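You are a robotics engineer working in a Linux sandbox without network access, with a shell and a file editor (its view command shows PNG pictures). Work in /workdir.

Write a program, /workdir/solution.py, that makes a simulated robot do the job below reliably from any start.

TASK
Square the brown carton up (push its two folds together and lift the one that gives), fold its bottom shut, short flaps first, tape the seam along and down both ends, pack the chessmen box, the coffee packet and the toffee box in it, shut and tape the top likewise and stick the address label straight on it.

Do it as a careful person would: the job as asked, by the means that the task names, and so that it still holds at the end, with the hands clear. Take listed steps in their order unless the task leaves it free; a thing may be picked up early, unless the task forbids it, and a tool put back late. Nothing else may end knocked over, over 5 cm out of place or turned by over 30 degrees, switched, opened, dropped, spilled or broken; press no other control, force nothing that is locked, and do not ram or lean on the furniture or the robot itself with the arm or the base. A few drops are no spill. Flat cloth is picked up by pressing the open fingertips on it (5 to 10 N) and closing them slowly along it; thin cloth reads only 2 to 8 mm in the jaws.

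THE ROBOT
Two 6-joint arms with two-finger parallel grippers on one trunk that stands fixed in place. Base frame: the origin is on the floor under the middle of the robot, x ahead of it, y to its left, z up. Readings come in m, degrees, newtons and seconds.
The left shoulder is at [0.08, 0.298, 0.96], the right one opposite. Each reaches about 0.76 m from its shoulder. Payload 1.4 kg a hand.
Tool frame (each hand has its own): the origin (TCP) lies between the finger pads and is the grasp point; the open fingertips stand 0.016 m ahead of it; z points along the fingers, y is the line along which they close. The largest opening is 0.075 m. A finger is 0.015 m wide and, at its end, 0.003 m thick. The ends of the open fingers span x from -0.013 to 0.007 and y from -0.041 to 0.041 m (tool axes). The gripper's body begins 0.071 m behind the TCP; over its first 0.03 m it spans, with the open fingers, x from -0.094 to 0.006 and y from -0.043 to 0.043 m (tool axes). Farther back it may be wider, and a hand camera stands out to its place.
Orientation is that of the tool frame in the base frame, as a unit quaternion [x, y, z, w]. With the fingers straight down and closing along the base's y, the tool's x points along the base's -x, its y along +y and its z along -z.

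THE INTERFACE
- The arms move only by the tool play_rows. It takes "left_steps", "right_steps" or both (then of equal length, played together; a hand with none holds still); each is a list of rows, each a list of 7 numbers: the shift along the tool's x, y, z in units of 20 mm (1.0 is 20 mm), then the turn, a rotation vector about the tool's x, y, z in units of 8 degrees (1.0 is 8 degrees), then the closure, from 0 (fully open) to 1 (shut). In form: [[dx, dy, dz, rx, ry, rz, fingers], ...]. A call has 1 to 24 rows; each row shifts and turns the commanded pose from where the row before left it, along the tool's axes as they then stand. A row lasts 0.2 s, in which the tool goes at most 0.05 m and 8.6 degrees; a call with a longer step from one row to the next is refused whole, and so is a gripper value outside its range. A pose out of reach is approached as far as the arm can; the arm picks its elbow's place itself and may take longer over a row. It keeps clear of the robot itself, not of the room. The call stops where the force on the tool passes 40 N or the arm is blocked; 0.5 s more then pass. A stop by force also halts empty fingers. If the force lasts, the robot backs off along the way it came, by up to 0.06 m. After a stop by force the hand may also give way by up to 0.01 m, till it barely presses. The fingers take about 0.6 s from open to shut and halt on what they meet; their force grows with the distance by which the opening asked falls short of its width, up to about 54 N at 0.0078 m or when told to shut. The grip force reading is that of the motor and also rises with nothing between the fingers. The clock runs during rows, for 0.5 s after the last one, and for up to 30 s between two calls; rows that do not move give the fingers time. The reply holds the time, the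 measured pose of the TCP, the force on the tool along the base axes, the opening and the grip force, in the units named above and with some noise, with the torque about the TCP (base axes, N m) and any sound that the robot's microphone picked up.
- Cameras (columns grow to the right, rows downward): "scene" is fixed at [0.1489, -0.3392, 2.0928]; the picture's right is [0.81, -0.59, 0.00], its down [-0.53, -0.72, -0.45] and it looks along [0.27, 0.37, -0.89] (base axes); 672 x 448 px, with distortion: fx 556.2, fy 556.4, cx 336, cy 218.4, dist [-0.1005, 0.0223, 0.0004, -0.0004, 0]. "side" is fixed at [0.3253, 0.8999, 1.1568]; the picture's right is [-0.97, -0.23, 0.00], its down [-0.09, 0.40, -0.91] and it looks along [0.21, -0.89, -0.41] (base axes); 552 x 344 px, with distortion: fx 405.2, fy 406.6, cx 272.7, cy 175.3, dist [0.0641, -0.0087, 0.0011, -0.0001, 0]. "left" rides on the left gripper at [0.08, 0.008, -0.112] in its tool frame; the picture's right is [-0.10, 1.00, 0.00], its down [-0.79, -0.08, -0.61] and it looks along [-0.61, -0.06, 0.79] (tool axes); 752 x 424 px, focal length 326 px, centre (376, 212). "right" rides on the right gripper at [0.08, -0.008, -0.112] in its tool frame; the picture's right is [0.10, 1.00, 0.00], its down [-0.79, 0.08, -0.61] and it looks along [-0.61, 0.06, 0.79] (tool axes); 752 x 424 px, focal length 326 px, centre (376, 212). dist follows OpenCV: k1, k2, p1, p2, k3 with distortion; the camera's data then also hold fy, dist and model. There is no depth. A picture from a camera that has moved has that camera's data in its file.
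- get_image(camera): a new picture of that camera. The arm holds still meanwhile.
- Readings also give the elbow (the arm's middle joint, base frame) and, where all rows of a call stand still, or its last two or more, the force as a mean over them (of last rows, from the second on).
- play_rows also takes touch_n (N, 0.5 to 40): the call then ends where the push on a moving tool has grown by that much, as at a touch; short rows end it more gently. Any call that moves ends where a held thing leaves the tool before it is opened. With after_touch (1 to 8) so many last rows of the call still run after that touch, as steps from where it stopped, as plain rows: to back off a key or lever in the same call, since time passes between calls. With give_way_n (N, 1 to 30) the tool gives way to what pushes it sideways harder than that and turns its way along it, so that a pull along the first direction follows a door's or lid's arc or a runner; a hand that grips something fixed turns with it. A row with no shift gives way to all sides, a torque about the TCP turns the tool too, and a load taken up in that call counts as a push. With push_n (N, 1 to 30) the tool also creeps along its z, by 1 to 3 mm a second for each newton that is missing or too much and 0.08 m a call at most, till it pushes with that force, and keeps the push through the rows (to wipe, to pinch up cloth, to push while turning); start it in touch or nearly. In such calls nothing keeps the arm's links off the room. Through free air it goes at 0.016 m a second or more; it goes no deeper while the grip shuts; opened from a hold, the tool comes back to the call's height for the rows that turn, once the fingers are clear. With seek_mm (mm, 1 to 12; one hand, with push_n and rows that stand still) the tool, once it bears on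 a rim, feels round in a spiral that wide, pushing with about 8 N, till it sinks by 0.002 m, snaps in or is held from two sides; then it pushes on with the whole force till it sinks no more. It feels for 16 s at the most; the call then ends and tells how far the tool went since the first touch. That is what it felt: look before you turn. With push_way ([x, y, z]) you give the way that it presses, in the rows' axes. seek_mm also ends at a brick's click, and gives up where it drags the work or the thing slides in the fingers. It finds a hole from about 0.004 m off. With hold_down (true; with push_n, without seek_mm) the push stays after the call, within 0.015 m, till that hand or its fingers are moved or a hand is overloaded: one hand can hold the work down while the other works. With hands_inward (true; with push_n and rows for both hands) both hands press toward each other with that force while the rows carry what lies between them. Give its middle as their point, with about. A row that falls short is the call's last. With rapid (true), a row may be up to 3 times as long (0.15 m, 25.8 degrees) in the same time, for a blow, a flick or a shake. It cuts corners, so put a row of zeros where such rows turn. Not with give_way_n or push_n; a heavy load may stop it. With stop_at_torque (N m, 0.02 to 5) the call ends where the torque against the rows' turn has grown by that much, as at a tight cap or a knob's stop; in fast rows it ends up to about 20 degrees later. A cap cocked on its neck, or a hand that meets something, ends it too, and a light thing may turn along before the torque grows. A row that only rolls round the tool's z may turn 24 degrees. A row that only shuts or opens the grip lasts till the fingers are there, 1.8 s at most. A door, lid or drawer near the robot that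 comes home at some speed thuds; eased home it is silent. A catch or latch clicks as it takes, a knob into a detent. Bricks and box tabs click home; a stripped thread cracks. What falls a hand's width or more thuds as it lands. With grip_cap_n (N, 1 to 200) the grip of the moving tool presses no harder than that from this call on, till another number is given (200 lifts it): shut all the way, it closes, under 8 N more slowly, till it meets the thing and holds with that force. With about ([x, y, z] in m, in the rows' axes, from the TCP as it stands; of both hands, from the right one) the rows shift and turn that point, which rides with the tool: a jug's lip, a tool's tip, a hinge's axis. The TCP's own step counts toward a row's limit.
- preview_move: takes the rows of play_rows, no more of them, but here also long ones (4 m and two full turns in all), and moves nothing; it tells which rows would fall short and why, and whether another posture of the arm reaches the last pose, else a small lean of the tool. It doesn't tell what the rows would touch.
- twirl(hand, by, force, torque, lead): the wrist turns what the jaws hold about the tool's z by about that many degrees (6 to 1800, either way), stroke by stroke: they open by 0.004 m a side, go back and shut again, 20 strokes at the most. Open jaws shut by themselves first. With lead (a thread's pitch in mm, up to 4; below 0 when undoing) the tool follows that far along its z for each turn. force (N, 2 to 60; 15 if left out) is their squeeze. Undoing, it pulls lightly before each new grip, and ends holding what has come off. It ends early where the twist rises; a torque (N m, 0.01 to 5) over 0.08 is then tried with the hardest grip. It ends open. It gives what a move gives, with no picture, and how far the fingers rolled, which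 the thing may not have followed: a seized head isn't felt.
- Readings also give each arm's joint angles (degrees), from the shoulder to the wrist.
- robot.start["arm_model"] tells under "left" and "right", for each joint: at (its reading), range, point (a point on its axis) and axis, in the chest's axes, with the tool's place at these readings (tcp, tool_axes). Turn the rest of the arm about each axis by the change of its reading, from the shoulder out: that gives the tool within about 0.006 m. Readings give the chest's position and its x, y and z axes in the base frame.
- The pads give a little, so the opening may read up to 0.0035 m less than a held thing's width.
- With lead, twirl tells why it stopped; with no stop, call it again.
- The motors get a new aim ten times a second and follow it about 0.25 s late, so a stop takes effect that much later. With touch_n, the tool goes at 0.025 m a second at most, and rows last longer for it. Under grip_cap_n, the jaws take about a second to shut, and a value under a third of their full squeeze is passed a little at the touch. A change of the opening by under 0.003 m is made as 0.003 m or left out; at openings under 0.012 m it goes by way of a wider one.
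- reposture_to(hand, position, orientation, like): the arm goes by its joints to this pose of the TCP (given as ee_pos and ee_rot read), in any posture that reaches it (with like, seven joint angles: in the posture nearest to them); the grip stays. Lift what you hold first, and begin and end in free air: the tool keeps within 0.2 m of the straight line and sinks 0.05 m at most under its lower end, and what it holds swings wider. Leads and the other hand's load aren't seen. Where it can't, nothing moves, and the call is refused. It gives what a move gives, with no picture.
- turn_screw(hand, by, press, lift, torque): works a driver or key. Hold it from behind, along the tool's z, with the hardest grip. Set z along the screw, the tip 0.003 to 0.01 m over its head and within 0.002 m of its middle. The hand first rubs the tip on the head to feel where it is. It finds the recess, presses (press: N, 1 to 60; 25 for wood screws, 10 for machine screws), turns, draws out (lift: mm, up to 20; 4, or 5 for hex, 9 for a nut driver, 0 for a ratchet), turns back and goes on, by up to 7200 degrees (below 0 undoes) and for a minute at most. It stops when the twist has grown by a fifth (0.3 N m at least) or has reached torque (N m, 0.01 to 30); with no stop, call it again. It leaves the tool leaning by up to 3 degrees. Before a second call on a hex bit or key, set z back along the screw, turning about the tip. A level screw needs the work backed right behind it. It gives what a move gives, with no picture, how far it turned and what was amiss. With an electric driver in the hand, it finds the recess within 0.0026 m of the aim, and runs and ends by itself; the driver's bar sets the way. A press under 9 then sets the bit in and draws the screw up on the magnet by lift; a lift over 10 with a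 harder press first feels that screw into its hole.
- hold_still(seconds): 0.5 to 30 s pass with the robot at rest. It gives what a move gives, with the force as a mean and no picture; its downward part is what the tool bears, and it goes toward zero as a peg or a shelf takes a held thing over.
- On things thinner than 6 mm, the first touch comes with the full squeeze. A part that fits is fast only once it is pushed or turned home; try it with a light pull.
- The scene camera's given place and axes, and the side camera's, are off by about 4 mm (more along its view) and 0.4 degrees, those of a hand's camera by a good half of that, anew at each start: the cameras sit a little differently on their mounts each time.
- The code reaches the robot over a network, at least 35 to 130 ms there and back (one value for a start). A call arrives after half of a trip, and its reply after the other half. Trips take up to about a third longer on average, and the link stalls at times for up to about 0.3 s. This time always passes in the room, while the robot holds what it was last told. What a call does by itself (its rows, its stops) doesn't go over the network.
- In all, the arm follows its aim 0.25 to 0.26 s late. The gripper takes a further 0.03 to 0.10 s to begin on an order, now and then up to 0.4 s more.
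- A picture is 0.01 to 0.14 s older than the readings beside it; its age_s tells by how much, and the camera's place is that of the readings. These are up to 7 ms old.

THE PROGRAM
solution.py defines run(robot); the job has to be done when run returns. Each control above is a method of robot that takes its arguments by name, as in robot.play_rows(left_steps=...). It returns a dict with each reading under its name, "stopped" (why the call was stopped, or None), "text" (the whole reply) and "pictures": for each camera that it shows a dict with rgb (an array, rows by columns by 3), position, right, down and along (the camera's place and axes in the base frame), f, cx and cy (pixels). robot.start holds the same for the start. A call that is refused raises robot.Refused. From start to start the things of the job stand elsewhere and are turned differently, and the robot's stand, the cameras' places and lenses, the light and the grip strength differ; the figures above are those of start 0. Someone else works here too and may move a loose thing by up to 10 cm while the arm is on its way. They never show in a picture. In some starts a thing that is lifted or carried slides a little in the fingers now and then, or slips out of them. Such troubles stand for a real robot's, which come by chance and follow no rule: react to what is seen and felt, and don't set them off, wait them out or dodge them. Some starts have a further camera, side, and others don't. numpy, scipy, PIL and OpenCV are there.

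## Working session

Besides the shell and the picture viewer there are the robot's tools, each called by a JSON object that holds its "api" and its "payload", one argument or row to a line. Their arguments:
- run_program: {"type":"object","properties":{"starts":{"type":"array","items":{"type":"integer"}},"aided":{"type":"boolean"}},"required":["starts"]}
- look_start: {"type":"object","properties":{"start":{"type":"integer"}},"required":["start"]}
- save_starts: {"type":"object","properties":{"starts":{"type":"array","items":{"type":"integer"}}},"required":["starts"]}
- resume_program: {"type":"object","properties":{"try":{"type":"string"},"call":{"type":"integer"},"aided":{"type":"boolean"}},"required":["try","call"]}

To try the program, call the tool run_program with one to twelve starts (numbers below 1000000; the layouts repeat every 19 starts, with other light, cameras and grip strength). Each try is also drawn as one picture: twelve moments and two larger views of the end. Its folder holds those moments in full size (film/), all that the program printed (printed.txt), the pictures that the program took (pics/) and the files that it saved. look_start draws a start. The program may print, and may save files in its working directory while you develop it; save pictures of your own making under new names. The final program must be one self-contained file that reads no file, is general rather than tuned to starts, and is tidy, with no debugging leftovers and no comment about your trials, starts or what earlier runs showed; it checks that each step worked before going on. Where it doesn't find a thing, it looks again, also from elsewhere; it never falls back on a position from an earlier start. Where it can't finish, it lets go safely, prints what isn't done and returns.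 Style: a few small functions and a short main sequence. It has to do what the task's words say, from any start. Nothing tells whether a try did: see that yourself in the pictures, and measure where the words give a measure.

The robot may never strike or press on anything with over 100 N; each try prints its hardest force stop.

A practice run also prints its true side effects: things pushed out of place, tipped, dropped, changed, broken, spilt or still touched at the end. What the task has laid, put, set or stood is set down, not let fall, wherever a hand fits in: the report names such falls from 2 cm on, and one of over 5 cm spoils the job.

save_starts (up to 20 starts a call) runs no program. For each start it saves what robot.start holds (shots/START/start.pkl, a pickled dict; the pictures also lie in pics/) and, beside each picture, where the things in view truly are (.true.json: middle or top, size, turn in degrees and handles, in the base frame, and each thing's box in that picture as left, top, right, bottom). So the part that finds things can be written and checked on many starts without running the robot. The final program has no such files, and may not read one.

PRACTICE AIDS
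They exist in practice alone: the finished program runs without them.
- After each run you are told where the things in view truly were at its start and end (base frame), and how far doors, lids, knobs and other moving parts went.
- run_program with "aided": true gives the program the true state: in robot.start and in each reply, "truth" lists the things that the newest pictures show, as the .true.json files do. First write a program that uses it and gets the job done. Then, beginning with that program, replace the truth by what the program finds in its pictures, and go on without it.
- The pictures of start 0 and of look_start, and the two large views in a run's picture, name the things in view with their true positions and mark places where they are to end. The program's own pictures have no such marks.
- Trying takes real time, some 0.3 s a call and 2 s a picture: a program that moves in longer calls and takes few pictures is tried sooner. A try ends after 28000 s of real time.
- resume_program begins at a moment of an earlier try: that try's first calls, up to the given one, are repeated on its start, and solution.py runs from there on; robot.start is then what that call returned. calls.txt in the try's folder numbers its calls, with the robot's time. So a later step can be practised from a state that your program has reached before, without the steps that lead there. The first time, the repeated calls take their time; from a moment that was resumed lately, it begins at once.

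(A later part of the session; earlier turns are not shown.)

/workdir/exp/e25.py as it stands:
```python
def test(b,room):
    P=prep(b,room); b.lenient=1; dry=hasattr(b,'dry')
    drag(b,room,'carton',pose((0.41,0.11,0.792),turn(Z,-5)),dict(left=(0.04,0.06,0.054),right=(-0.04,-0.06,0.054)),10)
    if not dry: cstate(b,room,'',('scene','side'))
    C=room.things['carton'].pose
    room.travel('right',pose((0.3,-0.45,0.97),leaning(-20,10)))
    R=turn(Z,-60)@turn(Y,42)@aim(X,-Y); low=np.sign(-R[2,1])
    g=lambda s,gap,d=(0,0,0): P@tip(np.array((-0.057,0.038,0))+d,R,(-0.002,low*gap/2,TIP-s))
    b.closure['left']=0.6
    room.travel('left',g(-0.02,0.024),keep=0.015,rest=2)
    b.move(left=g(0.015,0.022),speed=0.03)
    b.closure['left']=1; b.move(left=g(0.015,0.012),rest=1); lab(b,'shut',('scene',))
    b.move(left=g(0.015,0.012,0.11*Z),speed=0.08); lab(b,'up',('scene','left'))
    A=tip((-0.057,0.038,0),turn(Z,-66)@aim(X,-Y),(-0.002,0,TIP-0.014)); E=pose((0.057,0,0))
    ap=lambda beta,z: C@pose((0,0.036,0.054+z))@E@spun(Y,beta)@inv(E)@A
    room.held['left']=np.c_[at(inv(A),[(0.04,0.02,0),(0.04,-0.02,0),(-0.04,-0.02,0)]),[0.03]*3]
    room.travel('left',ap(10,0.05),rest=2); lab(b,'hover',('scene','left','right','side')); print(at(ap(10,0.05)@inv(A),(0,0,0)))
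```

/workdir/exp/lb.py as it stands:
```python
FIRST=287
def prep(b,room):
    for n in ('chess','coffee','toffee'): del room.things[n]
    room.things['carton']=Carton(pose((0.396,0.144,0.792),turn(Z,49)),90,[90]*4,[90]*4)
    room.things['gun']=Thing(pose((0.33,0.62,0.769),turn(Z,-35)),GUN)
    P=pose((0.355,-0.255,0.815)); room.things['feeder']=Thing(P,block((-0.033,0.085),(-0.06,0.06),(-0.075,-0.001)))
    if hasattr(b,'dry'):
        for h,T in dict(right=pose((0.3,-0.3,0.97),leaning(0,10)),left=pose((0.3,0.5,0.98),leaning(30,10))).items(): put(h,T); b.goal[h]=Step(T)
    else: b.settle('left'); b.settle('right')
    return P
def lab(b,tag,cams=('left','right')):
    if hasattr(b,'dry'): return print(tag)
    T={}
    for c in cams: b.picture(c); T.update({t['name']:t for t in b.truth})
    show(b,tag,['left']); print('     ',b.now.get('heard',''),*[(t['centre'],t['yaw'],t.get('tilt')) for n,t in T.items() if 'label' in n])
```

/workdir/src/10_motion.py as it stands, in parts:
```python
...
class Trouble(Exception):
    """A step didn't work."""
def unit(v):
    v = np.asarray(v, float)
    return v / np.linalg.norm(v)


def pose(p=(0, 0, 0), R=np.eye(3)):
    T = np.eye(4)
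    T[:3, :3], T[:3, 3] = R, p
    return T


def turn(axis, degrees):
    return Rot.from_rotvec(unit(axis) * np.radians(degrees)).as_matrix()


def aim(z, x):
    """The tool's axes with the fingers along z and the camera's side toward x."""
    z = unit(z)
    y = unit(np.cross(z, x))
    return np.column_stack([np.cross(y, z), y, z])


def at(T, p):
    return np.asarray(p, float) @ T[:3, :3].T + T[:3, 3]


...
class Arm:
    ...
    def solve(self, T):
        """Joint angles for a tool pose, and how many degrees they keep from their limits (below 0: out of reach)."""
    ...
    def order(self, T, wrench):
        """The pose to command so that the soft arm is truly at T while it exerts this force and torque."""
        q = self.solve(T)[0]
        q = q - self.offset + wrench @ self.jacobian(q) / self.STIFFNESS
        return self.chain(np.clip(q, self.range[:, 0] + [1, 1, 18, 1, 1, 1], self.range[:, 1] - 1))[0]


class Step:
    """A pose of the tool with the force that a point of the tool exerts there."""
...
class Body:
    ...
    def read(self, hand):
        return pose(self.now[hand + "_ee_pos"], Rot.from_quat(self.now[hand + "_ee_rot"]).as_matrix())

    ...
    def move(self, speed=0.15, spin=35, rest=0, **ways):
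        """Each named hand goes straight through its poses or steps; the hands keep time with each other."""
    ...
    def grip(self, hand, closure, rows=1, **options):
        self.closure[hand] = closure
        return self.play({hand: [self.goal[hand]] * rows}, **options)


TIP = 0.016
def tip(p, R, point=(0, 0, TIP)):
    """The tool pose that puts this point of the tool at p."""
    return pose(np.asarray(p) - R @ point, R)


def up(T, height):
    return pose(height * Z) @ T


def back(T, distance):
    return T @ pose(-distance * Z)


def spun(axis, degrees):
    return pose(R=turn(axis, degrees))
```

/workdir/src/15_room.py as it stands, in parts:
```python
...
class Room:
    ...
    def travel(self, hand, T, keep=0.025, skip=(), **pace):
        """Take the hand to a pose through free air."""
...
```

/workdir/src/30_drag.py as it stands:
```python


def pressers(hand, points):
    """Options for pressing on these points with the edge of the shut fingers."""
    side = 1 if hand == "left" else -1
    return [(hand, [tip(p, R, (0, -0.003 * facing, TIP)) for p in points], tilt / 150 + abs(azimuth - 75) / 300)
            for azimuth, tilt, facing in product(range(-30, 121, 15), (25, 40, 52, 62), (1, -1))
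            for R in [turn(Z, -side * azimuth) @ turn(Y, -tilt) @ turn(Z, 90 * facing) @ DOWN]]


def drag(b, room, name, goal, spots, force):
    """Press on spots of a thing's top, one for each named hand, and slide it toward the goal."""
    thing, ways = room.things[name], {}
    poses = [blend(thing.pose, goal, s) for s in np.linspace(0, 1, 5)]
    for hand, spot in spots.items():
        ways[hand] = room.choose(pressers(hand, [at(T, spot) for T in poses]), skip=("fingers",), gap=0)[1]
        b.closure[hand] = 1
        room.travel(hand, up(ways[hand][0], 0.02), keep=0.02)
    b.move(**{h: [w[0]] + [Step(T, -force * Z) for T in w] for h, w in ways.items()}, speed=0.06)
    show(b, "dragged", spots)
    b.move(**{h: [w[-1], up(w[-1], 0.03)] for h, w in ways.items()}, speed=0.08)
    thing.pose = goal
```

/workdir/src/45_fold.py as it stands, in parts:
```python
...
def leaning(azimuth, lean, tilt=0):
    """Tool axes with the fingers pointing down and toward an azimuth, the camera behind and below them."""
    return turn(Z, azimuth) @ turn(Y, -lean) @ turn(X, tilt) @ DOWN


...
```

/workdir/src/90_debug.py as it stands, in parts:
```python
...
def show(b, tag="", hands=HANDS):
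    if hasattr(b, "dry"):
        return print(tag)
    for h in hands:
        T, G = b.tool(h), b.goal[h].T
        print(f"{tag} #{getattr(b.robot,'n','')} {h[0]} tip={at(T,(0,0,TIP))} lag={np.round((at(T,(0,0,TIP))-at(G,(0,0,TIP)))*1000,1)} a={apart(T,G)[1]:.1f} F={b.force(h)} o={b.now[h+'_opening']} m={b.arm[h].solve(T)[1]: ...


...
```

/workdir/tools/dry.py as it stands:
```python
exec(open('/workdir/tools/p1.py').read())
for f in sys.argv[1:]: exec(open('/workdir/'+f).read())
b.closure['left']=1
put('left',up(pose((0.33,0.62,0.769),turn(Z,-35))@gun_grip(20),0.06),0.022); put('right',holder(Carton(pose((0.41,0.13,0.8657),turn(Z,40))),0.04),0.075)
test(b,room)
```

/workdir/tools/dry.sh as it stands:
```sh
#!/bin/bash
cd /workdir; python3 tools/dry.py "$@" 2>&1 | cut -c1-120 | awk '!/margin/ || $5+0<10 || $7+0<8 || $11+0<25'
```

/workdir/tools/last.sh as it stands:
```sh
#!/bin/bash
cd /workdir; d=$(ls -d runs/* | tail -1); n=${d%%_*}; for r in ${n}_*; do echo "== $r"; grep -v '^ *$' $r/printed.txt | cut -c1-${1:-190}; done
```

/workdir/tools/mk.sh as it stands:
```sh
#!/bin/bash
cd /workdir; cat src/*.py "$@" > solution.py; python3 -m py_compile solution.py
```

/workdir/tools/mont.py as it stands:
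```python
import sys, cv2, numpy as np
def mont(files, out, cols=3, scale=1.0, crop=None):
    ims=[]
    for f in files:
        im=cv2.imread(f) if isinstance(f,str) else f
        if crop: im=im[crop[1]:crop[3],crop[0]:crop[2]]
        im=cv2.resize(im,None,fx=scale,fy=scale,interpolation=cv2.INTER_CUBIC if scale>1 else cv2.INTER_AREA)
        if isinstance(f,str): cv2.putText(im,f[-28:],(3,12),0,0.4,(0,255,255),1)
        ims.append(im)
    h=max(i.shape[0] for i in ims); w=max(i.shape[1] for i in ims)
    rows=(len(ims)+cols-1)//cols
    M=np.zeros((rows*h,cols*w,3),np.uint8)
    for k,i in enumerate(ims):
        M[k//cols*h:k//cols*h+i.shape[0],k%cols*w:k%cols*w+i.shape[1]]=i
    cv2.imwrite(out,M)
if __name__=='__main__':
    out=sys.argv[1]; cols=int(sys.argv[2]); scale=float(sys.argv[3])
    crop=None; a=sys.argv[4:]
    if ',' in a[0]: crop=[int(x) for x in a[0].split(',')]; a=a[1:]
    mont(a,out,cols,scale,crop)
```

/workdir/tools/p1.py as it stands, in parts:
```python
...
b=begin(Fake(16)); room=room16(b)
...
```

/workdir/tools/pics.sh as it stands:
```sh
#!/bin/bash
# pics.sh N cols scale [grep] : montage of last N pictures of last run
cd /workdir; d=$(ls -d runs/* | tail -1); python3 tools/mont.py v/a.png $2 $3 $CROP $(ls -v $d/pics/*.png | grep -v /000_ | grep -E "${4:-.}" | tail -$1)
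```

```bash
cd /workdir && cat tools/p1.py; python3 tools/dry.py exp/lb.py exp/e25.py | tail -8; ls runs/064_start16/film; python3 - <<'E'
exec(open('/workdir/tools/p1.py').read())
L=pickle.load(open('runs/064_start16/log.pkl','rb'))
r=L[-4]; print(r['told']['left'], b.arm['left'].solve(r['told']['left']))
print({k:v for k,v in L[-5].items() if k not in('truth','told')})
E
```

```text
exec(open('/workdir/tools/env.py').read())
b=begin(Fake(16)); room=room16(b)
def put(h,T,gap=0.004):
    R=b.arm[h].order(T,np.zeros(6)); b.now[h+'_ee_pos']=R[:3,3]; b.now[h+'_ee_rot']=Rot.from_matrix(R[:3,:3]).as_quat(); b.now[h+'_opening']=gap
def rate(h,T,skip=(),gap=0.004):
    q,m=b.arm[h].solve(T); return round(m),round(1000*room.gauge(h,skip,gap)(q))
def nearest(h,q,gap):
    A,r=room.shape(h,q,gap); r[:len(HAND)][HAND[:,2]>-0.04]=-1
    D={n:distances(A,t.boxes()).min(1)-r for n,t in room.things.items()}; D['trunk']=4*(distances(A,TRUNK).min(1)-r)
    n=min(D,key=lambda n:D[n].min()); k=D[n].argmin()
    return n.split()[0]+' '+('body' if k<23 else 'cam' if k<28 else 'finger' if k<len(HAND) else 'arm')
def dryplay(tracks,**o):
    for h,t in tracks.items():
        ms=[];cs=[];os_=[]
        gap=0.075*(1-b.closure[h]); other=HANDS[h=='left']
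        g1=room.gauge(h,('fingers',other),gap); 
        B,rb=room.shape(other,b.joints(other))
        for k,s in enumerate(t):
            if other in tracks: B,rb=room.shape(other,b.arm[other].solve(tracks[other][k].T)[0],0.075*(1-b.closure[other]))
            q,m=b.arm[h].solve(s.T); ms.append(m); cs.append(g1(q)); A,ra=room.shape(h,q,gap); os_.append((cdist(A,B)-ra[:,None]-rb).min())
        print(f'     {h} rows {len(t)} margin {min(ms):.0f}@{np.argmin(ms)} room {1000*min(cs):.0f}@{np.argmin(cs)} {nearest(h,b.arm[h].solve(t[np.argmin(cs)].T)[0],gap)} other {1000*min(os_):.0f}@{np.argmin(os_)}',b.arm[h].solve(t[np.argmin(ms)].T)[0].round() if min(ms)<15 else '')
        b.goal[h]=t[-1]; put(h,t[-1].T,gap)
b.play=dryplay; b.dry=True
b.wait=b.picture=lambda s:0
     left rows 6 margin 25@0 room 8@5 feeder finger other 236@5 
     left rows 2 margin 25@0 room -8@0 feeder finger other 242@0 
shut
     left rows 7 margin 25@0 room 44@0 feeder finger other 195@6 
up
     left rows 19 margin 9@14 room 23@16 carton arm other 154@1 [-12.  17. 145. -40.   8.  68.]
hover
[0.414  0.1458 0.9059]
00_615s.png
01_615s.png
02_627s.png
03_627s.png
04_638s.png
05_638s.png
06_640s.png
07_640s.png
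08_645s.png
09_645s.png
10_646s.png
11_646s.png
[[-0.4849 -0.6032  0.6332  0.314 ]
 [-0.7635 -0.0611 -0.643   0.1498]
 [ 0.4266 -0.7952 -0.4309  0.8363]
 [ 0.      0.      0.      1.    ]] (array([  3.2719,  36.6745, 173.1177, -87.    ,  52.7154,  96.8905]), np.float64(1.6599999999999255))
{'n': 304, 'name': 'play_rows', 'args': {}, 'stopped': None, 'time': 645.1, 'left_ee_pos': [0.3208, 0.1473, 0.8508], 'left_ee_rot': [-0.481, 0.674, -0.553, 0.086], 'left_ft_force': [10.3, 1.6, 21.9], 'left_mean force': [10.36, 0.82, 20.91], 'left_torque': [0.08, 0.91, -0.02], 'left_opening': 0.0032, 'left_gripper_force': 51.1, 'left_joint angles': [3.2, 36.1, 0.0, 172.6, -90.1, 51.3, 97.8], 'left_elbow': [0.2351, 0.2899, 1.173], 'right_ee_pos': [0.303, -0.4513, 0.9751], 'right_ee_rot': [0.175, 0.979, -0.043, 0.092], 'right_ft_force': [-0.9, 0.5, -0.9], 'right_mean force': [-0.56, 0.64, -0.3], 'right_torque': [0.01, -0.03, -0.02], 'right_opening': 0.0, 'right_gripper_force': 36.3, 'right_joint angles': [-29.8, 1.8, 0.0, 103.1, 63.6, 91.1, -9.7], 'right_elbow': [0.0848, -0.3139, 1.2241], "left joints allow a turn about the tool's z of": [30.0, 0.0], 'chest position': [0.0001, -0.0001, 0.9599], 'chest axes': [[1.0, 0.0, 0.0], [0.0, 1.0, 0.0001], [0.0, -0.0001, 1.0]]}
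```

```bash
cd /workdir && python3 - <<'E'
import re
p='src/10_motion.py'; s=open(p).read()
s=s.replace('''        q = self.solve(T)[0]
        q = q - self.offset + wrench''','''        q, margin = self.solve(T)
        if margin < -3:
            raise Trouble("a pose is out of reach")
        q = q - self.offset + wrench''')
open(p,'w').write(s)
p='src/30_drag.py'; s=open(p).read()
s=s.replace('''    b.move(**{h: [w[0]] + [Step(T, -force * Z) for T in w] for h, w in ways.items()}, speed=0.06)
    show(b, "dragged", spots)
    b.move(**{h: [w[-1], up(w[-1], 0.03)] for h, w in ways.items()}, speed=0.08)''','''    b.move(**{h: [w[0], Step(w[0], -force * Z)] + [Step(B, force * (0.5 * unit((B - A)[:3, 3]) - Z)) for A, B in zip(w, w[1:])] for h, w in ways.items()}, speed=0.06)
    show(b, "dragged", spots)
    b.move(**{h: [w[-1], back(w[-1], 0.04)] for h, w in ways.items()}, speed=0.08)''').replace('up(ways[hand][0], 0.02)','back(ways[hand][0], 0.03)')
open(p,'w').write(s)
p='exp/e25.py'; s=open(p).read()
s=s.replace("turn(Z,-5)),dict(left=(0.04,0.06,0.054),right=(-0.04,-0.06,0.054)),10)","turn(Z,-12)),dict(left=(0.08,0.085,0.01),right=(-0.08,-0.085,0.01)),0)")
open(p,'w').write(s)
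E
tools/dry.sh exp/lb.py exp/e25.py && tools/mk.sh exp/lb.py exp/e25.py
```

```text
   chose [0.44 0.9 ] left
   chose [0.69 0.96] right
dragged
     left rows 2 margin 25@0 room -8@0 feeder finger other 242@0 
shut
up
     left rows 24 margin 5@19 room 23@21 carton arm other 116@3 [-12.  25. 116.  43.   4.   6.]
hover
[0.4183 0.145  0.9059]
```

{"api": "resume_program", "payload": {
  "try": "060_start16",
  "call": 287,
  "aided": true
}}

```text
start 16: the program ran to its end; ended at 649 s after 22 calls; force stops 0; side effects: parcel label is still touched; picture: runs/065_start16/film.png
truly, at the start (base frame, m): brown carton middle [0.425, 0.19, 0.742], turned -90.0 degrees; chessmen box middle [0.528, -0.234, 0.761], turned 90.0 degrees; brown carton inside top [0.38, 0.19, 0.818], turned -90.0 degrees; coffee packet middle [0.655, -0.317, 0.76], turned -19.0 degrees; toffee box middle [0.601, 0.009, 0.757], turned 64.0 degrees; address label middle [0.355, -0.255, 0.815], turned -90.0 degrees; brown carton front bottom flap middle [0.336, 0.19, 0.742], turned to 0.0 degrees (shut 90.0, open 0.0); brown carton back bottom flap middle [0.336, 0.04, 0.751], turned to 0.0 degrees (shut 90.0, open 0.0); brown carton left bottom flap middle [0.34, 0.225, 0.748], turned to 0.0 degrees (shut 90.0, open 0.0); brown carton right bottom flap middle [0.34, 0.005, 0.744], turned to -0.0 degrees (shut 90.0, open 0.0); brown carton back wall middle [0.425, 0.04, 0.751], turned to 178.0 degrees (shut 90.0, open 0.0); brown carton left wall middle [0.425, 0.225, 0.748], turned to 2.0 degrees (shut 90.0, open 0.0); brown carton right wall middle [0.425, 0.005, 0.744], turned to 2.0 degrees (shut 90.0, open 0.0); brown carton front top flap middle [0.514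, 0.19, 0.742], turned to 0.0 degrees (shut 90.0, open 0.0); brown carton back top flap middle [0.514, 0.04, 0.751], turned to 0.0 degrees (shut 90.0, open 0.0); brown carton left top flap middle [0.51, 0.225, 0.748], turned to 0.0 degrees (shut 90.0, open 0.0)
truly, at the end (base frame, m): brown carton middle [0.397, 0.033, 0.792], turned 175.0 degrees; chessmen box middle [0.395, 0.151, 0.768], turned 1.0 degrees; address label middle [0.407, 0.151, 0.891], turned -96.0 degrees; brown carton back top flap middle [0.407, 0.148, 0.843], turned to 90.3 degrees (shut 90.0, open 0.0); brown carton right top flap middle [0.33, 0.116, 0.839], turned to 90.0 degrees (shut 90.0, open 0.0); brown carton back wall middle [0.41, 0.186, 0.792], turned to 90.3 degrees (shut 90.0, open 0.0); brown carton front top flap middle [0.4, 0.071, 0.843], turned to 90.3 degrees (shut 90.0, open 0.0); brown carton right wall middle [0.292, 0.12, 0.792], turned to 89.7 degrees (shut 90.0, open 0.0); brown carton left top flap middle [0.477, 0.102, 0.834], turned to 97.5 degrees (shut 90.0, open 0.0); brown carton back bottom flap middle [0.407, 0.148, 0.742], turned to 90.0 degrees (shut 90.0, open 0.0); brown carton left wall middle [0.515, 0.099, 0.792], turned to 89.7 degrees (shut 90.0, open 0.0); label feeder middle [0.381, -0.256, 0.777], turned -89.0 degrees; red tape gun middle [0.412, 0.581, 0.769], turned -35.0 degrees
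truly, parts that move: brown carton front bottom flap turns from 90 (shut) to 0 (open) degrees: 0 at the start, 0 to 90 on the way, 90 at the end; brown carton back bottom flap turns from 90 (shut) to 0 (open) degrees: 0 at the start, 0 to 90 on the way, 90 at the end; brown carton left bottom flap turns from 90 (shut) to 0 (open) degrees: 0 at the start, 0 to 0 on the way, 0 at the end; brown carton right bottom flap turns from 90 (shut) to 0 (open) degrees: -0 at the start, -0 to -0 on the way, -0 at the end; brown carton back wall turns from 90 (shut) to 0 (open) degrees: 178 at the start, 90.3 to 178 on the way, 90.3 at the end; brown carton left wall turns from 90 (shut) to 0 (open) degrees: 2 at the start, 2 to 89.7 on the way, 89.7 at the end; brown carton right wall turns from 90 (shut) to 0 (open) degrees: 2 at the start, 2 to 89.7 on the way, 89.7 at the end; brown carton front top flap turns from 90 (shut) to 0 (open) degrees: 0 at the start, 0 to 90.3 on the way, 90.3 at the end
```

```bash
cd /workdir && tools/last.sh; tools/pics.sh 4 2 1
```

```text
== runs/065_start16
   chose [0.44 0.9 ] left
   chose [0.69 0.96] right
dragged #292 l tip=[0.5065 0.1792 0.7982] lag=[ 0.5  1.3 -1.2] a=0.7 F=[-9.4  0.1  2.1] o=0.0 m=24
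dragged #292 r tip=[0.3125 0.0382 0.7975] lag=[-1.  -3.1 -2.6] a=1.1 F=[ 1.9 -2.6 -1.4] o=0.0 m=48
 #295 c=[0.404 0.11  0.792] yaw=-5 z=[-0.   -0.01  1.  ] a=90 un=[ 0.  0. 90.  0.] ov=[90. 98. 90. 90.]
shut #301 l tip=[ 0.306  -0.2448  0.8323] lag=[  2.2 -13.7  22.9] a=4.9 F=[-3.8  6.2 10.3] o=0.0004 m=26
       ([0.359, -0.254, 0.827], -80.0, 0) ([0.381, -0.256, 0.777], -89.0, 0)
up #304 l tip=[ 0.3032 -0.2304  0.9177] lag=[-0.6  0.7 -1.7] a=0.5 F=[ 2.  -2.9 -2. ] o=0.0 m=26
       ([0.347, -0.226, 0.875], -91.0, 53) ([0.381, -0.256, 0.777], -89.0, 0)
hover #309 l tip=[0.3584 0.1729 0.9144] lag=[ 0.6 -0.6 -0.8] a=0.3 F=[0.2 0.4 1.5] o=0.0004 m=9
       ([0.407, 0.151, 0.891], -96.0, 28) ([0.381, -0.256, 0.777], -89.0, 0)
[0.4076 0.1445 0.9058]
```

View /workdir/v/a.png

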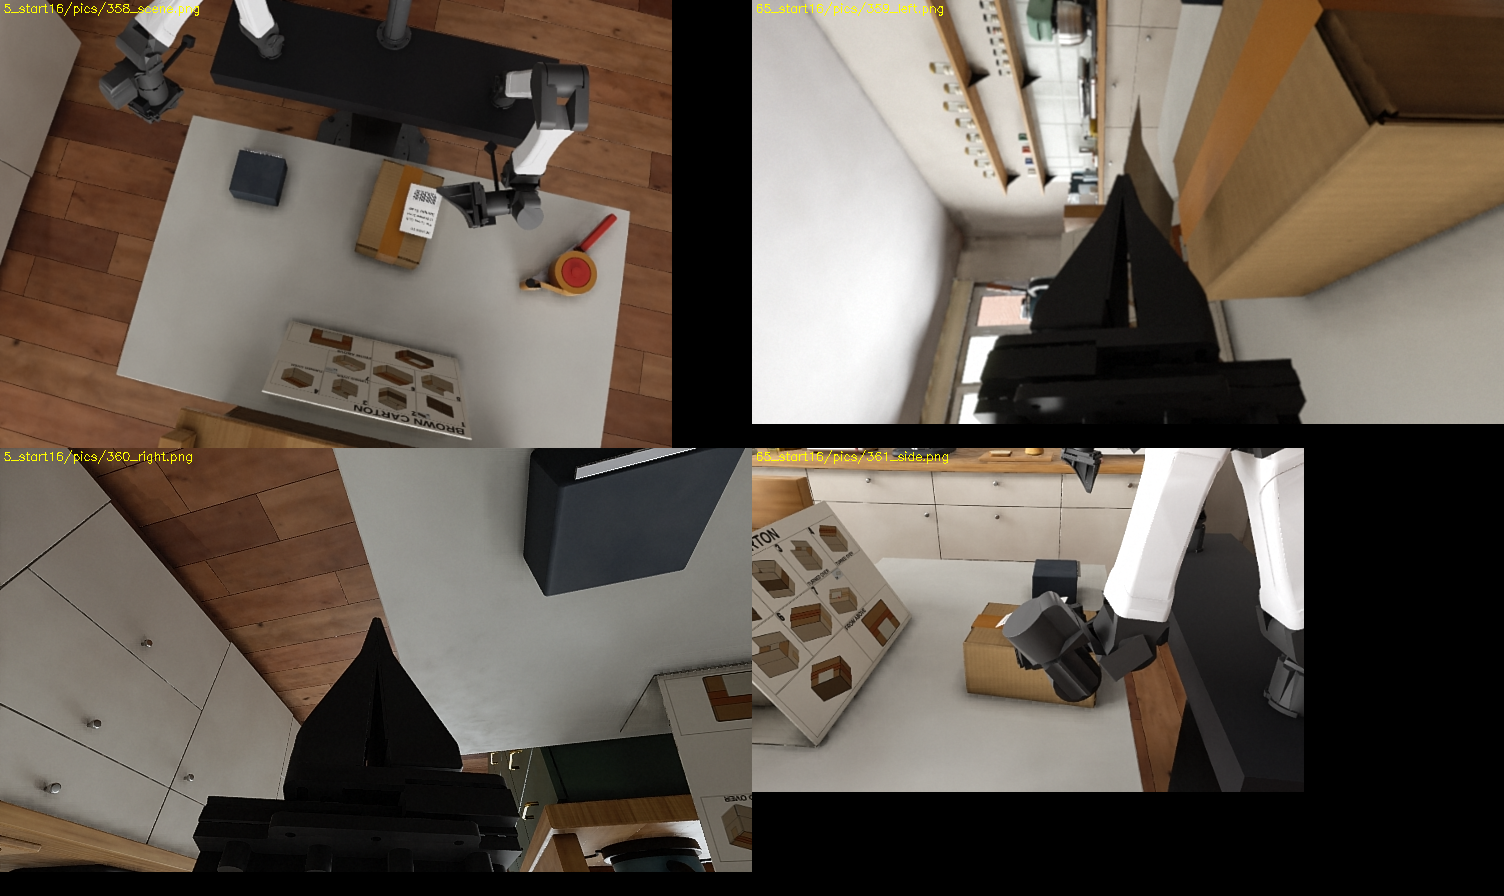

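```bash
cd /workdir && cat > exp/e26.py <<'E'
FIRST=309
def test(b,room):
    dry=hasattr(b,'dry'); P=prep(b,room); b.lenient=1
    C=room.things['carton'].pose=pose((0.404,0.11,0.792),turn(Z,-5))
    A=tip((-0.057,0.038,0),turn(Z,-66)@aim(X,-Y),(-0.002,0,TIP-0.014))
    L=C@pose((0,0.033,0.054))
    ap=lambda beta,x,z: L@pose((x-0.057,0,z))@spun(Y,beta)@pose(0.057*X)@A
    if dry: put('left',ap(10,0,0.07)); b.goal['left']=Step(ap(10,0,0.07))
    pr=lambda x,y,z=0,f=0: Step(L@tip((x,y,z),leaning(90,50),(0.007,0,TIP)),-f*Z)
    b.closure['right']=0.6
    room.travel('right',pr(0.02,-0.08,0.03).T)
    b.move(left=ap(10,0.014,0.06),speed=0.03,rest=1); lab(b,'a',('right',))
    b.move(left=ap(10,0.007,0.04),speed=0.03,rest=1); lab(b,'b',('right',))
    b.move(left=ap(10,0.002,0.02),speed=0.03,rest=1); lab(b,'c',('right',))
    b.move(left=ap(8,0,0.01),speed=0.03,rest=1); lab(b,'d',('right',))
    b.move(right=[pr(0.025,0,0.02),pr(0.025,0),pr(0.025,0,0,8)],speed=0.06,rest=2); lab(b,'press',('right',))
    b.grip('left',0.75,3); lab(b,'open',('right',))
    b.move(left=back(ap(8,0,0.01),0.04),speed=0.02); lab(b,'out',('right',))
    b.move(left=back(ap(8,0,0.05),0.06))
    b.move(right=[pr(-0.04,0,0,8),pr(-0.04,0),pr(-0.02,-0.08,0.04)],speed=0.04); lab(b,'wiped',('right','left'))
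E
tools/dry.sh exp/lb.py exp/e26.py && tools/mk.sh exp/lb.py exp/e26.py
```

```text
a
b
     left rows 5 margin 9@3 room 30@3 carton finger other 110@0 [-12.  41. 146. -67.   8.  69.]
c
     left rows 3 margin 9@1 room 26@1 carton finger other 115@0 [-12.  46. 146. -77.   8.  72.]
d
press
     left rows 3 margin 9@0 room 26@0 carton finger other 58@0 [-12.  46. 146. -77.   8.  72.]
open
     left rows 10 margin 5@8 room 29@0 carton finger other 61@0 [-19.  39. 131.  16.   3.   2.]
out
     left rows 2 margin 6@0 room 57@0 table arm other 98@0 [-22.  44. 119.  62.   5. -37.]
wiped
```

```bash
cd /workdir && python3 - <<'E'
p='exp/e26.py'; s=open(p).read()
s=s.replace("b.move(left=back(ap(8,0,0.01),0.04),speed=0.02)","out=lambda d,z,a: tip(at(back(ap(8,0,z),d),TIP*Z),turn(Z,a)@ap(8,0,z)[:3,:3]); b.move(left=out(0.04,0.012,12),speed=0.02)").replace("b.move(left=back(ap(8,0,0.05),0.06))","b.move(left=out(0.07,0.06,20)); room.travel('left',pose((0.33,0.3,0.95),leaning(-60,20)))")
open(p,'w').write(s)
E
tools/dry.sh exp/lb.py exp/e26.py && tools/mk.sh exp/lb.py exp/e26.py
```

```text
a
b
     left rows 5 margin 9@3 room 30@3 carton finger other 110@0 [-12.  41. 146. -67.   8.  69.]
c
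     left rows 3 margin 9@1 room 26@1 carton finger other 115@0 [-12.  46. 146. -77.   8.  72.]
d
press
     left rows 3 margin 9@0 room 26@0 carton finger other 58@0 [-12.  46. 146. -77.   8.  72.]
open
     left rows 10 margin -6@9 room 29@0 carton finger other 61@0 [-21.  48. 155. -94.  10.  79.]
Traceback (most recent call last):
  File "/workdir/tools/dry.py", line 5, in <module>
    test(b,room)
    ~~~~^^^^^^^^
  File "<string>", line 18, in test
  File "/workdir/src/10_motion.py", line 194, in move
    return self.play({h: t + t[-1:] * rest for h, t in tracks.items()}, **options)
           ~~~~~~~~~^^^^^^^^^^^^^^^^^^^^^^^^^^^^^^^^^^^^^^^^^^^^^^^^^^^^^^^^^^^^^^
  File "<string>", line 22, in dryplay
  File "<string>", line 4, in put
  File "/workdir/src/10_motion.py", line 112, in order
    raise Trouble("a pose is out of reach")
Trouble: a pose is out of reach
```

{"api": "resume_program", "payload": {
  "try": "065_start16",
  "call": 309,
  "aided": true
}}

```text
start 16: the program ran to its end; ended at 665 s after 15 calls; force stops 0; side effects: parcel label is still touched; parcel back top is still touched; picture: runs/066_start16/film.png
truly, at the start (base frame, m): brown carton middle [0.425, 0.19, 0.742], turned -90.0 degrees; chessmen box middle [0.528, -0.234, 0.761], turned 90.0 degrees; brown carton inside top [0.38, 0.19, 0.818], turned -90.0 degrees; coffee packet middle [0.655, -0.317, 0.76], turned -19.0 degrees; toffee box middle [0.601, 0.009, 0.757], turned 64.0 degrees; address label middle [0.355, -0.255, 0.815], turned -90.0 degrees; brown carton front bottom flap middle [0.336, 0.19, 0.742], turned to 0.0 degrees (shut 90.0, open 0.0); brown carton back bottom flap middle [0.336, 0.04, 0.751], turned to 0.0 degrees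 (shut 90.0, open 0.0); brown carton left bottom flap middle [0.34, 0.225, 0.748], turned to 0.0 degrees (shut 90.0, open 0.0); brown carton right bottom flap middle [0.34, 0.005, 0.744], turned to -0.0 degrees (shut 90.0, open 0.0); brown carton back wall middle [0.425, 0.04, 0.751], turned to 178.0 degrees (shut 90.0, open 0.0); brown carton left wall middle [0.425, 0.225, 0.748], turned to 2.0 degrees (shut 90.0, open 0.0); brown carton right wall middle [0.425, 0.005, 0.744], turned to 2.0 degrees (shut 90.0, open 0.0); brown carton front top flap middle [0.514, 0.19, 0.742], turned to 0.0 degrees (shut 90.0, open 0.0); brown carton back top flap middle [0.514, 0.04, 0.751], turned to 0.0 degrees (shut 90.0, open 0.0); brown carton left top flap middle [0.51, 0.225, 0.748], turned to 0.0 degrees (shut 90.0, open 0.0)
truly, at the end (base frame, m): brown carton middle [0.397, 0.033, 0.792], turned 175.0 degrees; address label middle [0.41, 0.148, 0.849], turned -95.0 degrees; brown carton back top flap middle [0.407, 0.148, 0.843], turned to 90.3 degrees (shut 90.0, open 0.0); brown carton left top flap middle [0.477, 0.102, 0.834], turned to 97.5 degrees (shut 90.0, open 0.0); brown carton front top flap middle [0.4, 0.071, 0.843], turned to 90.3 degrees (shut 90.0, open 0.0); brown carton right top flap middle [0.33, 0.116, 0.839], turned to 90.0 degrees (shut 90.0, open 0.0); brown carton back wall middle [0.41, 0.186, 0.792], turned to 90.3 degrees (shut 90.0, open 0.0); brown carton right wall middle [0.292, 0.119, 0.792], turned to 89.7 degrees (shut 90.0, open 0.0); brown carton left wall middle [0.515, 0.099, 0.792], turned to 89.7 degrees (shut 90.0, open 0.0); brown carton back bottom flap middle [0.407, 0.148, 0.742], turned to 90.0 degrees (shut 90.0,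 open 0.0); leaflet middle [0.809, 0.115, 0.873], turned -90.0 degrees; label feeder middle [0.381, -0.256, 0.777], turned -89.0 degrees; red tape gun middle [0.412, 0.581, 0.769], turned -35.0 degrees
truly, parts that move: brown carton front bottom flap turns from 90 (shut) to 0 (open) degrees: 0 at the start, 0 to 0 on the way, 0 at the end; brown carton back bottom flap turns from 90 (shut) to 0 (open) degrees: 0 at the start, 0 to 90 on the way, 90 at the end; brown carton left bottom flap turns from 90 (shut) to 0 (open) degrees: 0 at the start, 0 to 0 on the way, 0 at the end; brown carton right bottom flap turns from 90 (shut) to 0 (open) degrees: -0 at the start, -0 to -0 on the way, -0 at the end; brown carton back wall turns from 90 (shut) to 0 (open) degrees: 178 at the start, 90.3 to 178 on the way, 90.3 at the end; brown carton left wall turns from 90 (shut) to 0 (open) degrees: 2 at the start, 2 to 89.7 on the way, 89.7 at the end; brown carton right wall turns from 90 (shut) to 0 (open) degrees: 2 at the start, 2 to 89.7 on the way, 89.7 at the end; brown carton front top flap turns from 90 (shut) to 0 (open) degrees: 0 at the start, 0 to 90.3 on the way, 90.3 at the end
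```

```bash
cd /workdir && tools/last.sh; tools/pics.sh 9 3 0.75
```

```text
== runs/066_start16
a #314 l tip=[0.3693 0.1709 0.906 ] lag=[-0.7  0.4  0.7] a=0.3 F=[-1.9  1.2  1.9] o=0.0004 m=10
       ([0.419, 0.15, 0.883], -95.0, 28) ([0.381, -0.256, 0.777], -89.0, 0)
b #316 l tip=[0.3627 0.1712 0.8856] lag=[-0.3  0.   0.2] a=0.2 F=[0.1 0.  1.9] o=0.0004 m=10
       ([0.413, 0.149, 0.867], -95.0, 24) ([0.381, -0.256, 0.777], -89.0, 0)
c #318 l tip=[0.3583 0.1719 0.8654] lag=[0.3 0.2 0.1] a=0.3 F=[0.1 0.1 1.5] o=0.0004 m=10
       ([0.411, 0.148, 0.856], -94.0, 13) ([0.381, -0.256, 0.777], -89.0, 0)
d #320 l tip=[0.356  0.1718 0.856 ] lag=[0.  0.  0.5] a=0.2 F=[-0.6  0.   2.3] o=0.0004 m=9
       ([0.41, 0.147, 0.851], -94.0, 8) ([0.381, -0.256, 0.777], -89.0, 0)
press #322 l tip=[0.3562 0.1718 0.8559] lag=[0.2 0.  0.4] a=0.2 F=[-1.4  0.2  1.2] o=0.0004 m=9
       ([0.41, 0.147, 0.852], -95.0, 16) ([0.381, -0.256, 0.777], -89.0, 0)
open #324 l tip=[0.3557 0.1714 0.8576] lag=[-0.3 -0.4  2.1] a=0.6 F=[-0.8  0.1  4.3] o=0.0187 m=9
       ([0.41, 0.148, 0.849], -95.0, 6) ([0.381, -0.256, 0.777], -89.0, 0)
Traceback (most recent call last):
  File "solution.py", line 1012, in run
    test(b, room16(b))
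  File "solution.py", line 1059, in test
    out=lambda d,z,a: tip(at(back(ap(8,0,z),d),TIP*Z),turn(Z,a)@ap(8,0,z)[:3,:3]); b.move(left=out(0.04,0.012,12),speed=0.02); lab(b,'out',('right',))
  File "solution.py", line 194, in move
    return self.play({h: t + t[-1:] * rest for h, t in tracks.items()}, **options)
  File "solution.py", line 165, in play
    orders = {h: self.arm[h].order(s.T, s.wrench + Step(s.T, self.load[h][0] * Z, self.load[h][1]).wrench) for h, s in zip(tracks, steps)}
  File "solution.py", line 112, in order
    raise Trouble("a pose is out of reach")
<run_path>.Trouble: a pose is out of reach
```

View /workdir/v/a.png

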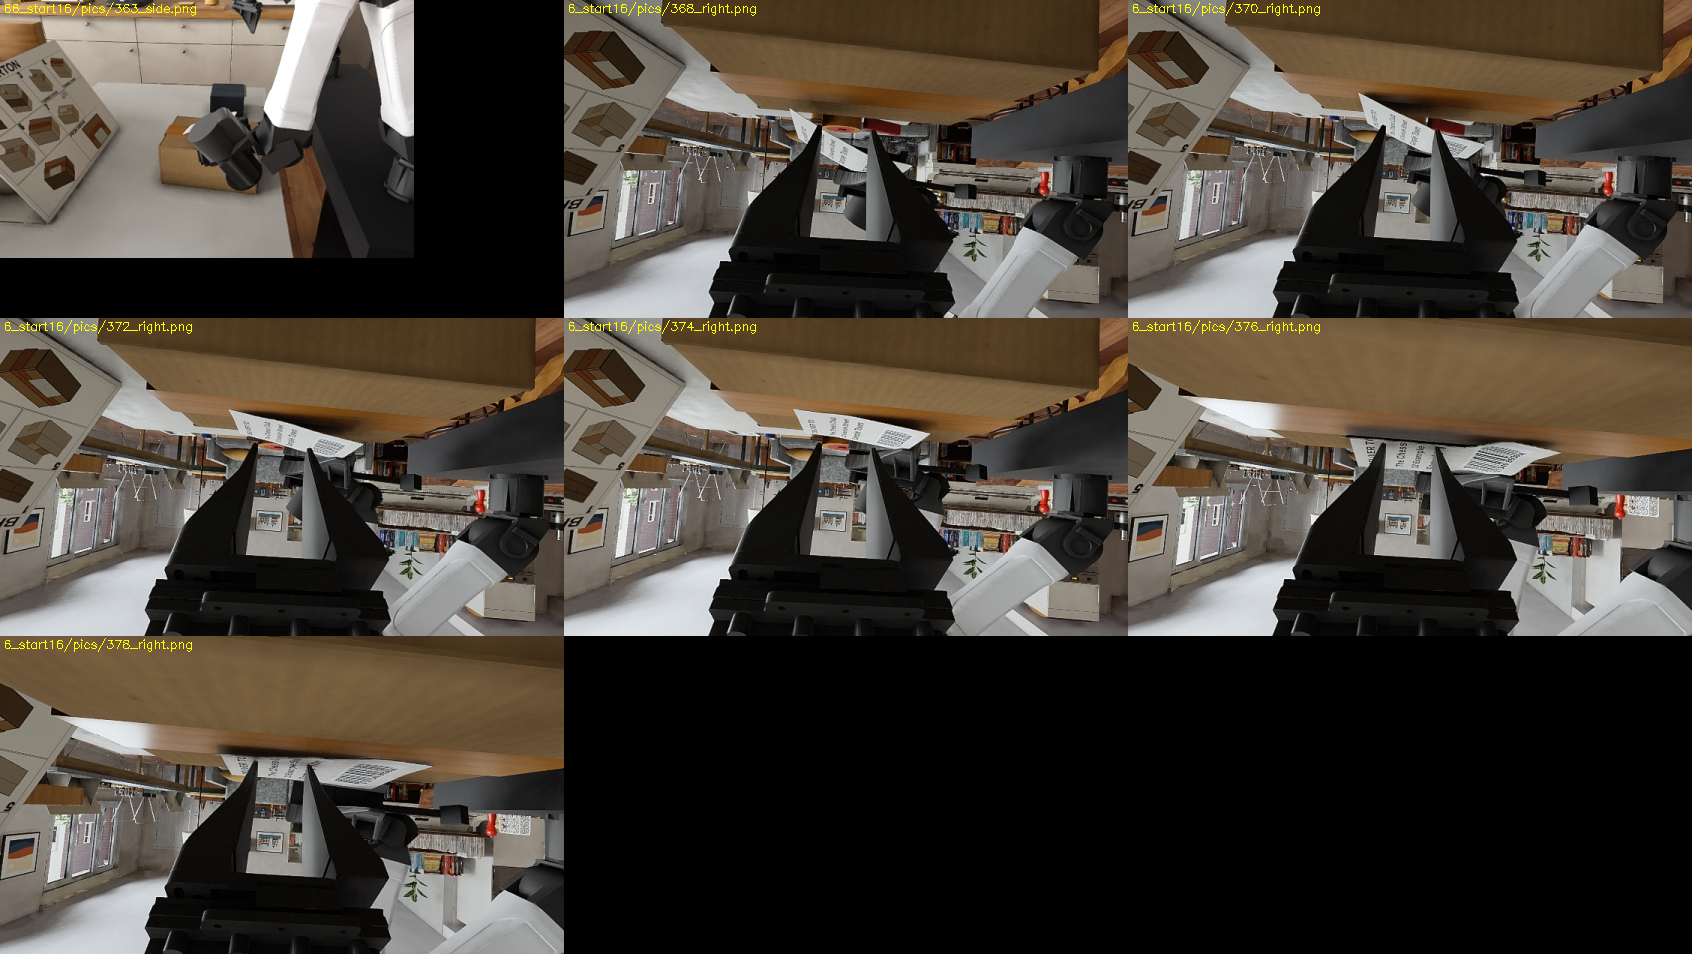

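```bash
cd /workdir && python3 - <<'E'
p='exp/e26.py'; s=open(p).read()
s=s.replace("turn(Z,a)@ap(8,0,z)[:3,:3])","ap(8,0,z)[:3,:3]@turn(X,-a))")
open(p,'w').write(s)
E
python3 tools/dry.py exp/lb.py exp/e26.py | tail -8 && tools/mk.sh exp/lb.py exp/e26.py
```

```text
     left rows 3 margin 9@0 room 26@0 carton finger other 58@0 [-12.  46. 146. -77.   8.  72.]
open
     left rows 11 margin 9@0 room 29@0 carton finger other 61@0 [-13.  42. 146. -62.   7.  62.]
out
     left rows 2 margin 21@0 room 89@0 carton finger other 100@0 
     left rows 14 margin 27@13 room 116@0 carton finger other 106@9 
     right rows 23 margin 58@22 room 36@2 carton finger other 94@8 
wiped
```

{"api": "resume_program", "payload": {
  "try": "065_start16",
  "call": 309,
  "aided": true
}}

```text
start 16: the program ran to its end; ended at 678 s after 22 calls; force stops 0; side effects: none; picture: runs/067_start16/film.png
truly, at the start (base frame, m): brown carton middle [0.425, 0.19, 0.742], turned -90.0 degrees; chessmen box middle [0.528, -0.234, 0.761], turned 90.0 degrees; brown carton inside top [0.38, 0.19, 0.818], turned -90.0 degrees; coffee packet middle [0.655, -0.317, 0.76], turned -19.0 degrees; toffee box middle [0.601, 0.009, 0.757], turned 64.0 degrees; address label middle [0.355, -0.255, 0.815], turned -90.0 degrees; brown carton front bottom flap middle [0.336, 0.19, 0.742], turned to 0.0 degrees (shut 90.0, open 0.0); brown carton back bottom flap middle [0.336, 0.04, 0.751], turned to 0.0 degrees (shut 90.0, open 0.0); brown carton left bottom flap middle [0.34, 0.225, 0.748], turned to 0.0 degrees (shut 90.0, open 0.0); brown carton right bottom flap middle [0.34, 0.005, 0.744], turned to -0.0 degrees (shut 90.0, open 0.0); brown carton back wall middle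 [0.425, 0.04, 0.751], turned to 178.0 degrees (shut 90.0, open 0.0); brown carton left wall middle [0.425, 0.225, 0.748], turned to 2.0 degrees (shut 90.0, open 0.0); brown carton right wall middle [0.425, 0.005, 0.744], turned to 2.0 degrees (shut 90.0, open 0.0); brown carton front top flap middle [0.514, 0.19, 0.742], turned to 0.0 degrees (shut 90.0, open 0.0); brown carton back top flap middle [0.514, 0.04, 0.751], turned to 0.0 degrees (shut 90.0, open 0.0); brown carton left top flap middle [0.51, 0.225, 0.748], turned to 0.0 degrees (shut 90.0, open 0.0)
truly, at the end (base frame, m): brown carton middle [0.397, 0.033, 0.792], turned 175.0 degrees; address label middle [0.41, 0.148, 0.846], turned -94.0 degrees; brown carton front top flap middle [0.4, 0.071, 0.843], turned to 90.3 degrees (shut 90.0, open 0.0); brown carton right top flap middle [0.33, 0.116, 0.839], turned to 90.0 degrees (shut 90.0, open 0.0); brown carton back top flap middle [0.407, 0.148, 0.843], turned to 90.3 degrees (shut 90.0, open 0.0); brown carton left top flap middle [0.477, 0.102, 0.834], turned to 97.5 degrees (shut 90.0, open 0.0); brown carton right wall middle [0.292, 0.12, 0.792], turned to 89.7 degrees (shut 90.0, open 0.0); brown carton back wall middle [0.41, 0.186, 0.792], turned to 90.3 degrees (shut 90.0, open 0.0); brown carton left wall middle [0.515, 0.099, 0.792], turned to 89.7 degrees (shut 90.0, open 0.0); brown carton back bottom flap middle [0.407, 0.148, 0.742], turned to 90.0 degrees (shut 90.0, open 0.0); label feeder middle [0.381, -0.256, 0.777], turned -89.0 degrees; red tape gun middle [0.412, 0.581, 0.769], turned -35.0 degrees; leaflet middle [0.809, 0.115, 0.873], turned -90.0 degrees
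truly, parts that move: brown carton front bottom flap turns from 90 (shut) to 0 (open) degrees: 0 at the start, 0 to 0 on the way, 0 at the end; brown carton back bottom flap turns from 90 (shut) to 0 (open) degrees: 0 at the start, 0 to 90 on the way, 90 at the end; brown carton left bottom flap turns from 90 (shut) to 0 (open) degrees: 0 at the start, 0 to 0 on the way, 0 at the end; brown carton right bottom flap turns from 90 (shut) to 0 (open) degrees: -0 at the start, -0 to -0 on the way, -0 at the end; brown carton back wall turns from 90 (shut) to 0 (open) degrees: 178 at the start, 90.3 to 178 on the way, 90.3 at the end; brown carton left wall turns from 90 (shut) to 0 (open) degrees: 2 at the start, 2 to 89.7 on the way, 89.7 at the end; brown carton right wall turns from 90 (shut) to 0 (open) degrees: 2 at the start, 2 to 89.7 on the way, 89.7 at the end; brown carton front top flap turns from 90 (shut) to 0 (open) degrees: 0 at the start, 0 to 90.3 on the way, 90.3 at the end
```

```bash
cd /workdir && tools/last.sh | tail -6; tools/pics.sh 4 2 1
```

```text
open #324 l tip=[0.3558 0.1717 0.8577] lag=[-0.2 -0.1  2.3] a=0.6 F=[0.4 1.4 4.7] o=0.0187 m=9
       ([0.41, 0.148, 0.848], -94.0, 1) ([0.381, -0.256, 0.777], -89.0, 0)
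out #326 l tip=[0.3425 0.2091 0.8594] lag=[-0.7 -0.5 -0.3] a=0.3 F=[ 0.1 -0.5 -2. ] o=0.0191 m=16
       ([0.41, 0.148, 0.847], -94.0, 1) ([0.381, -0.256, 0.777], -89.0, 0)
wiped #331 l tip=[0.333  0.295  0.9351] lag=[ 0.3 -0.2  0.1] a=0.4 F=[-0.6  0.4 -0.3] o=0.0191 m=27
       ([0.41, 0.148, 0.846], -94.0, 0) ([0.381, -0.256, 0.777], -89.0, 0)
```

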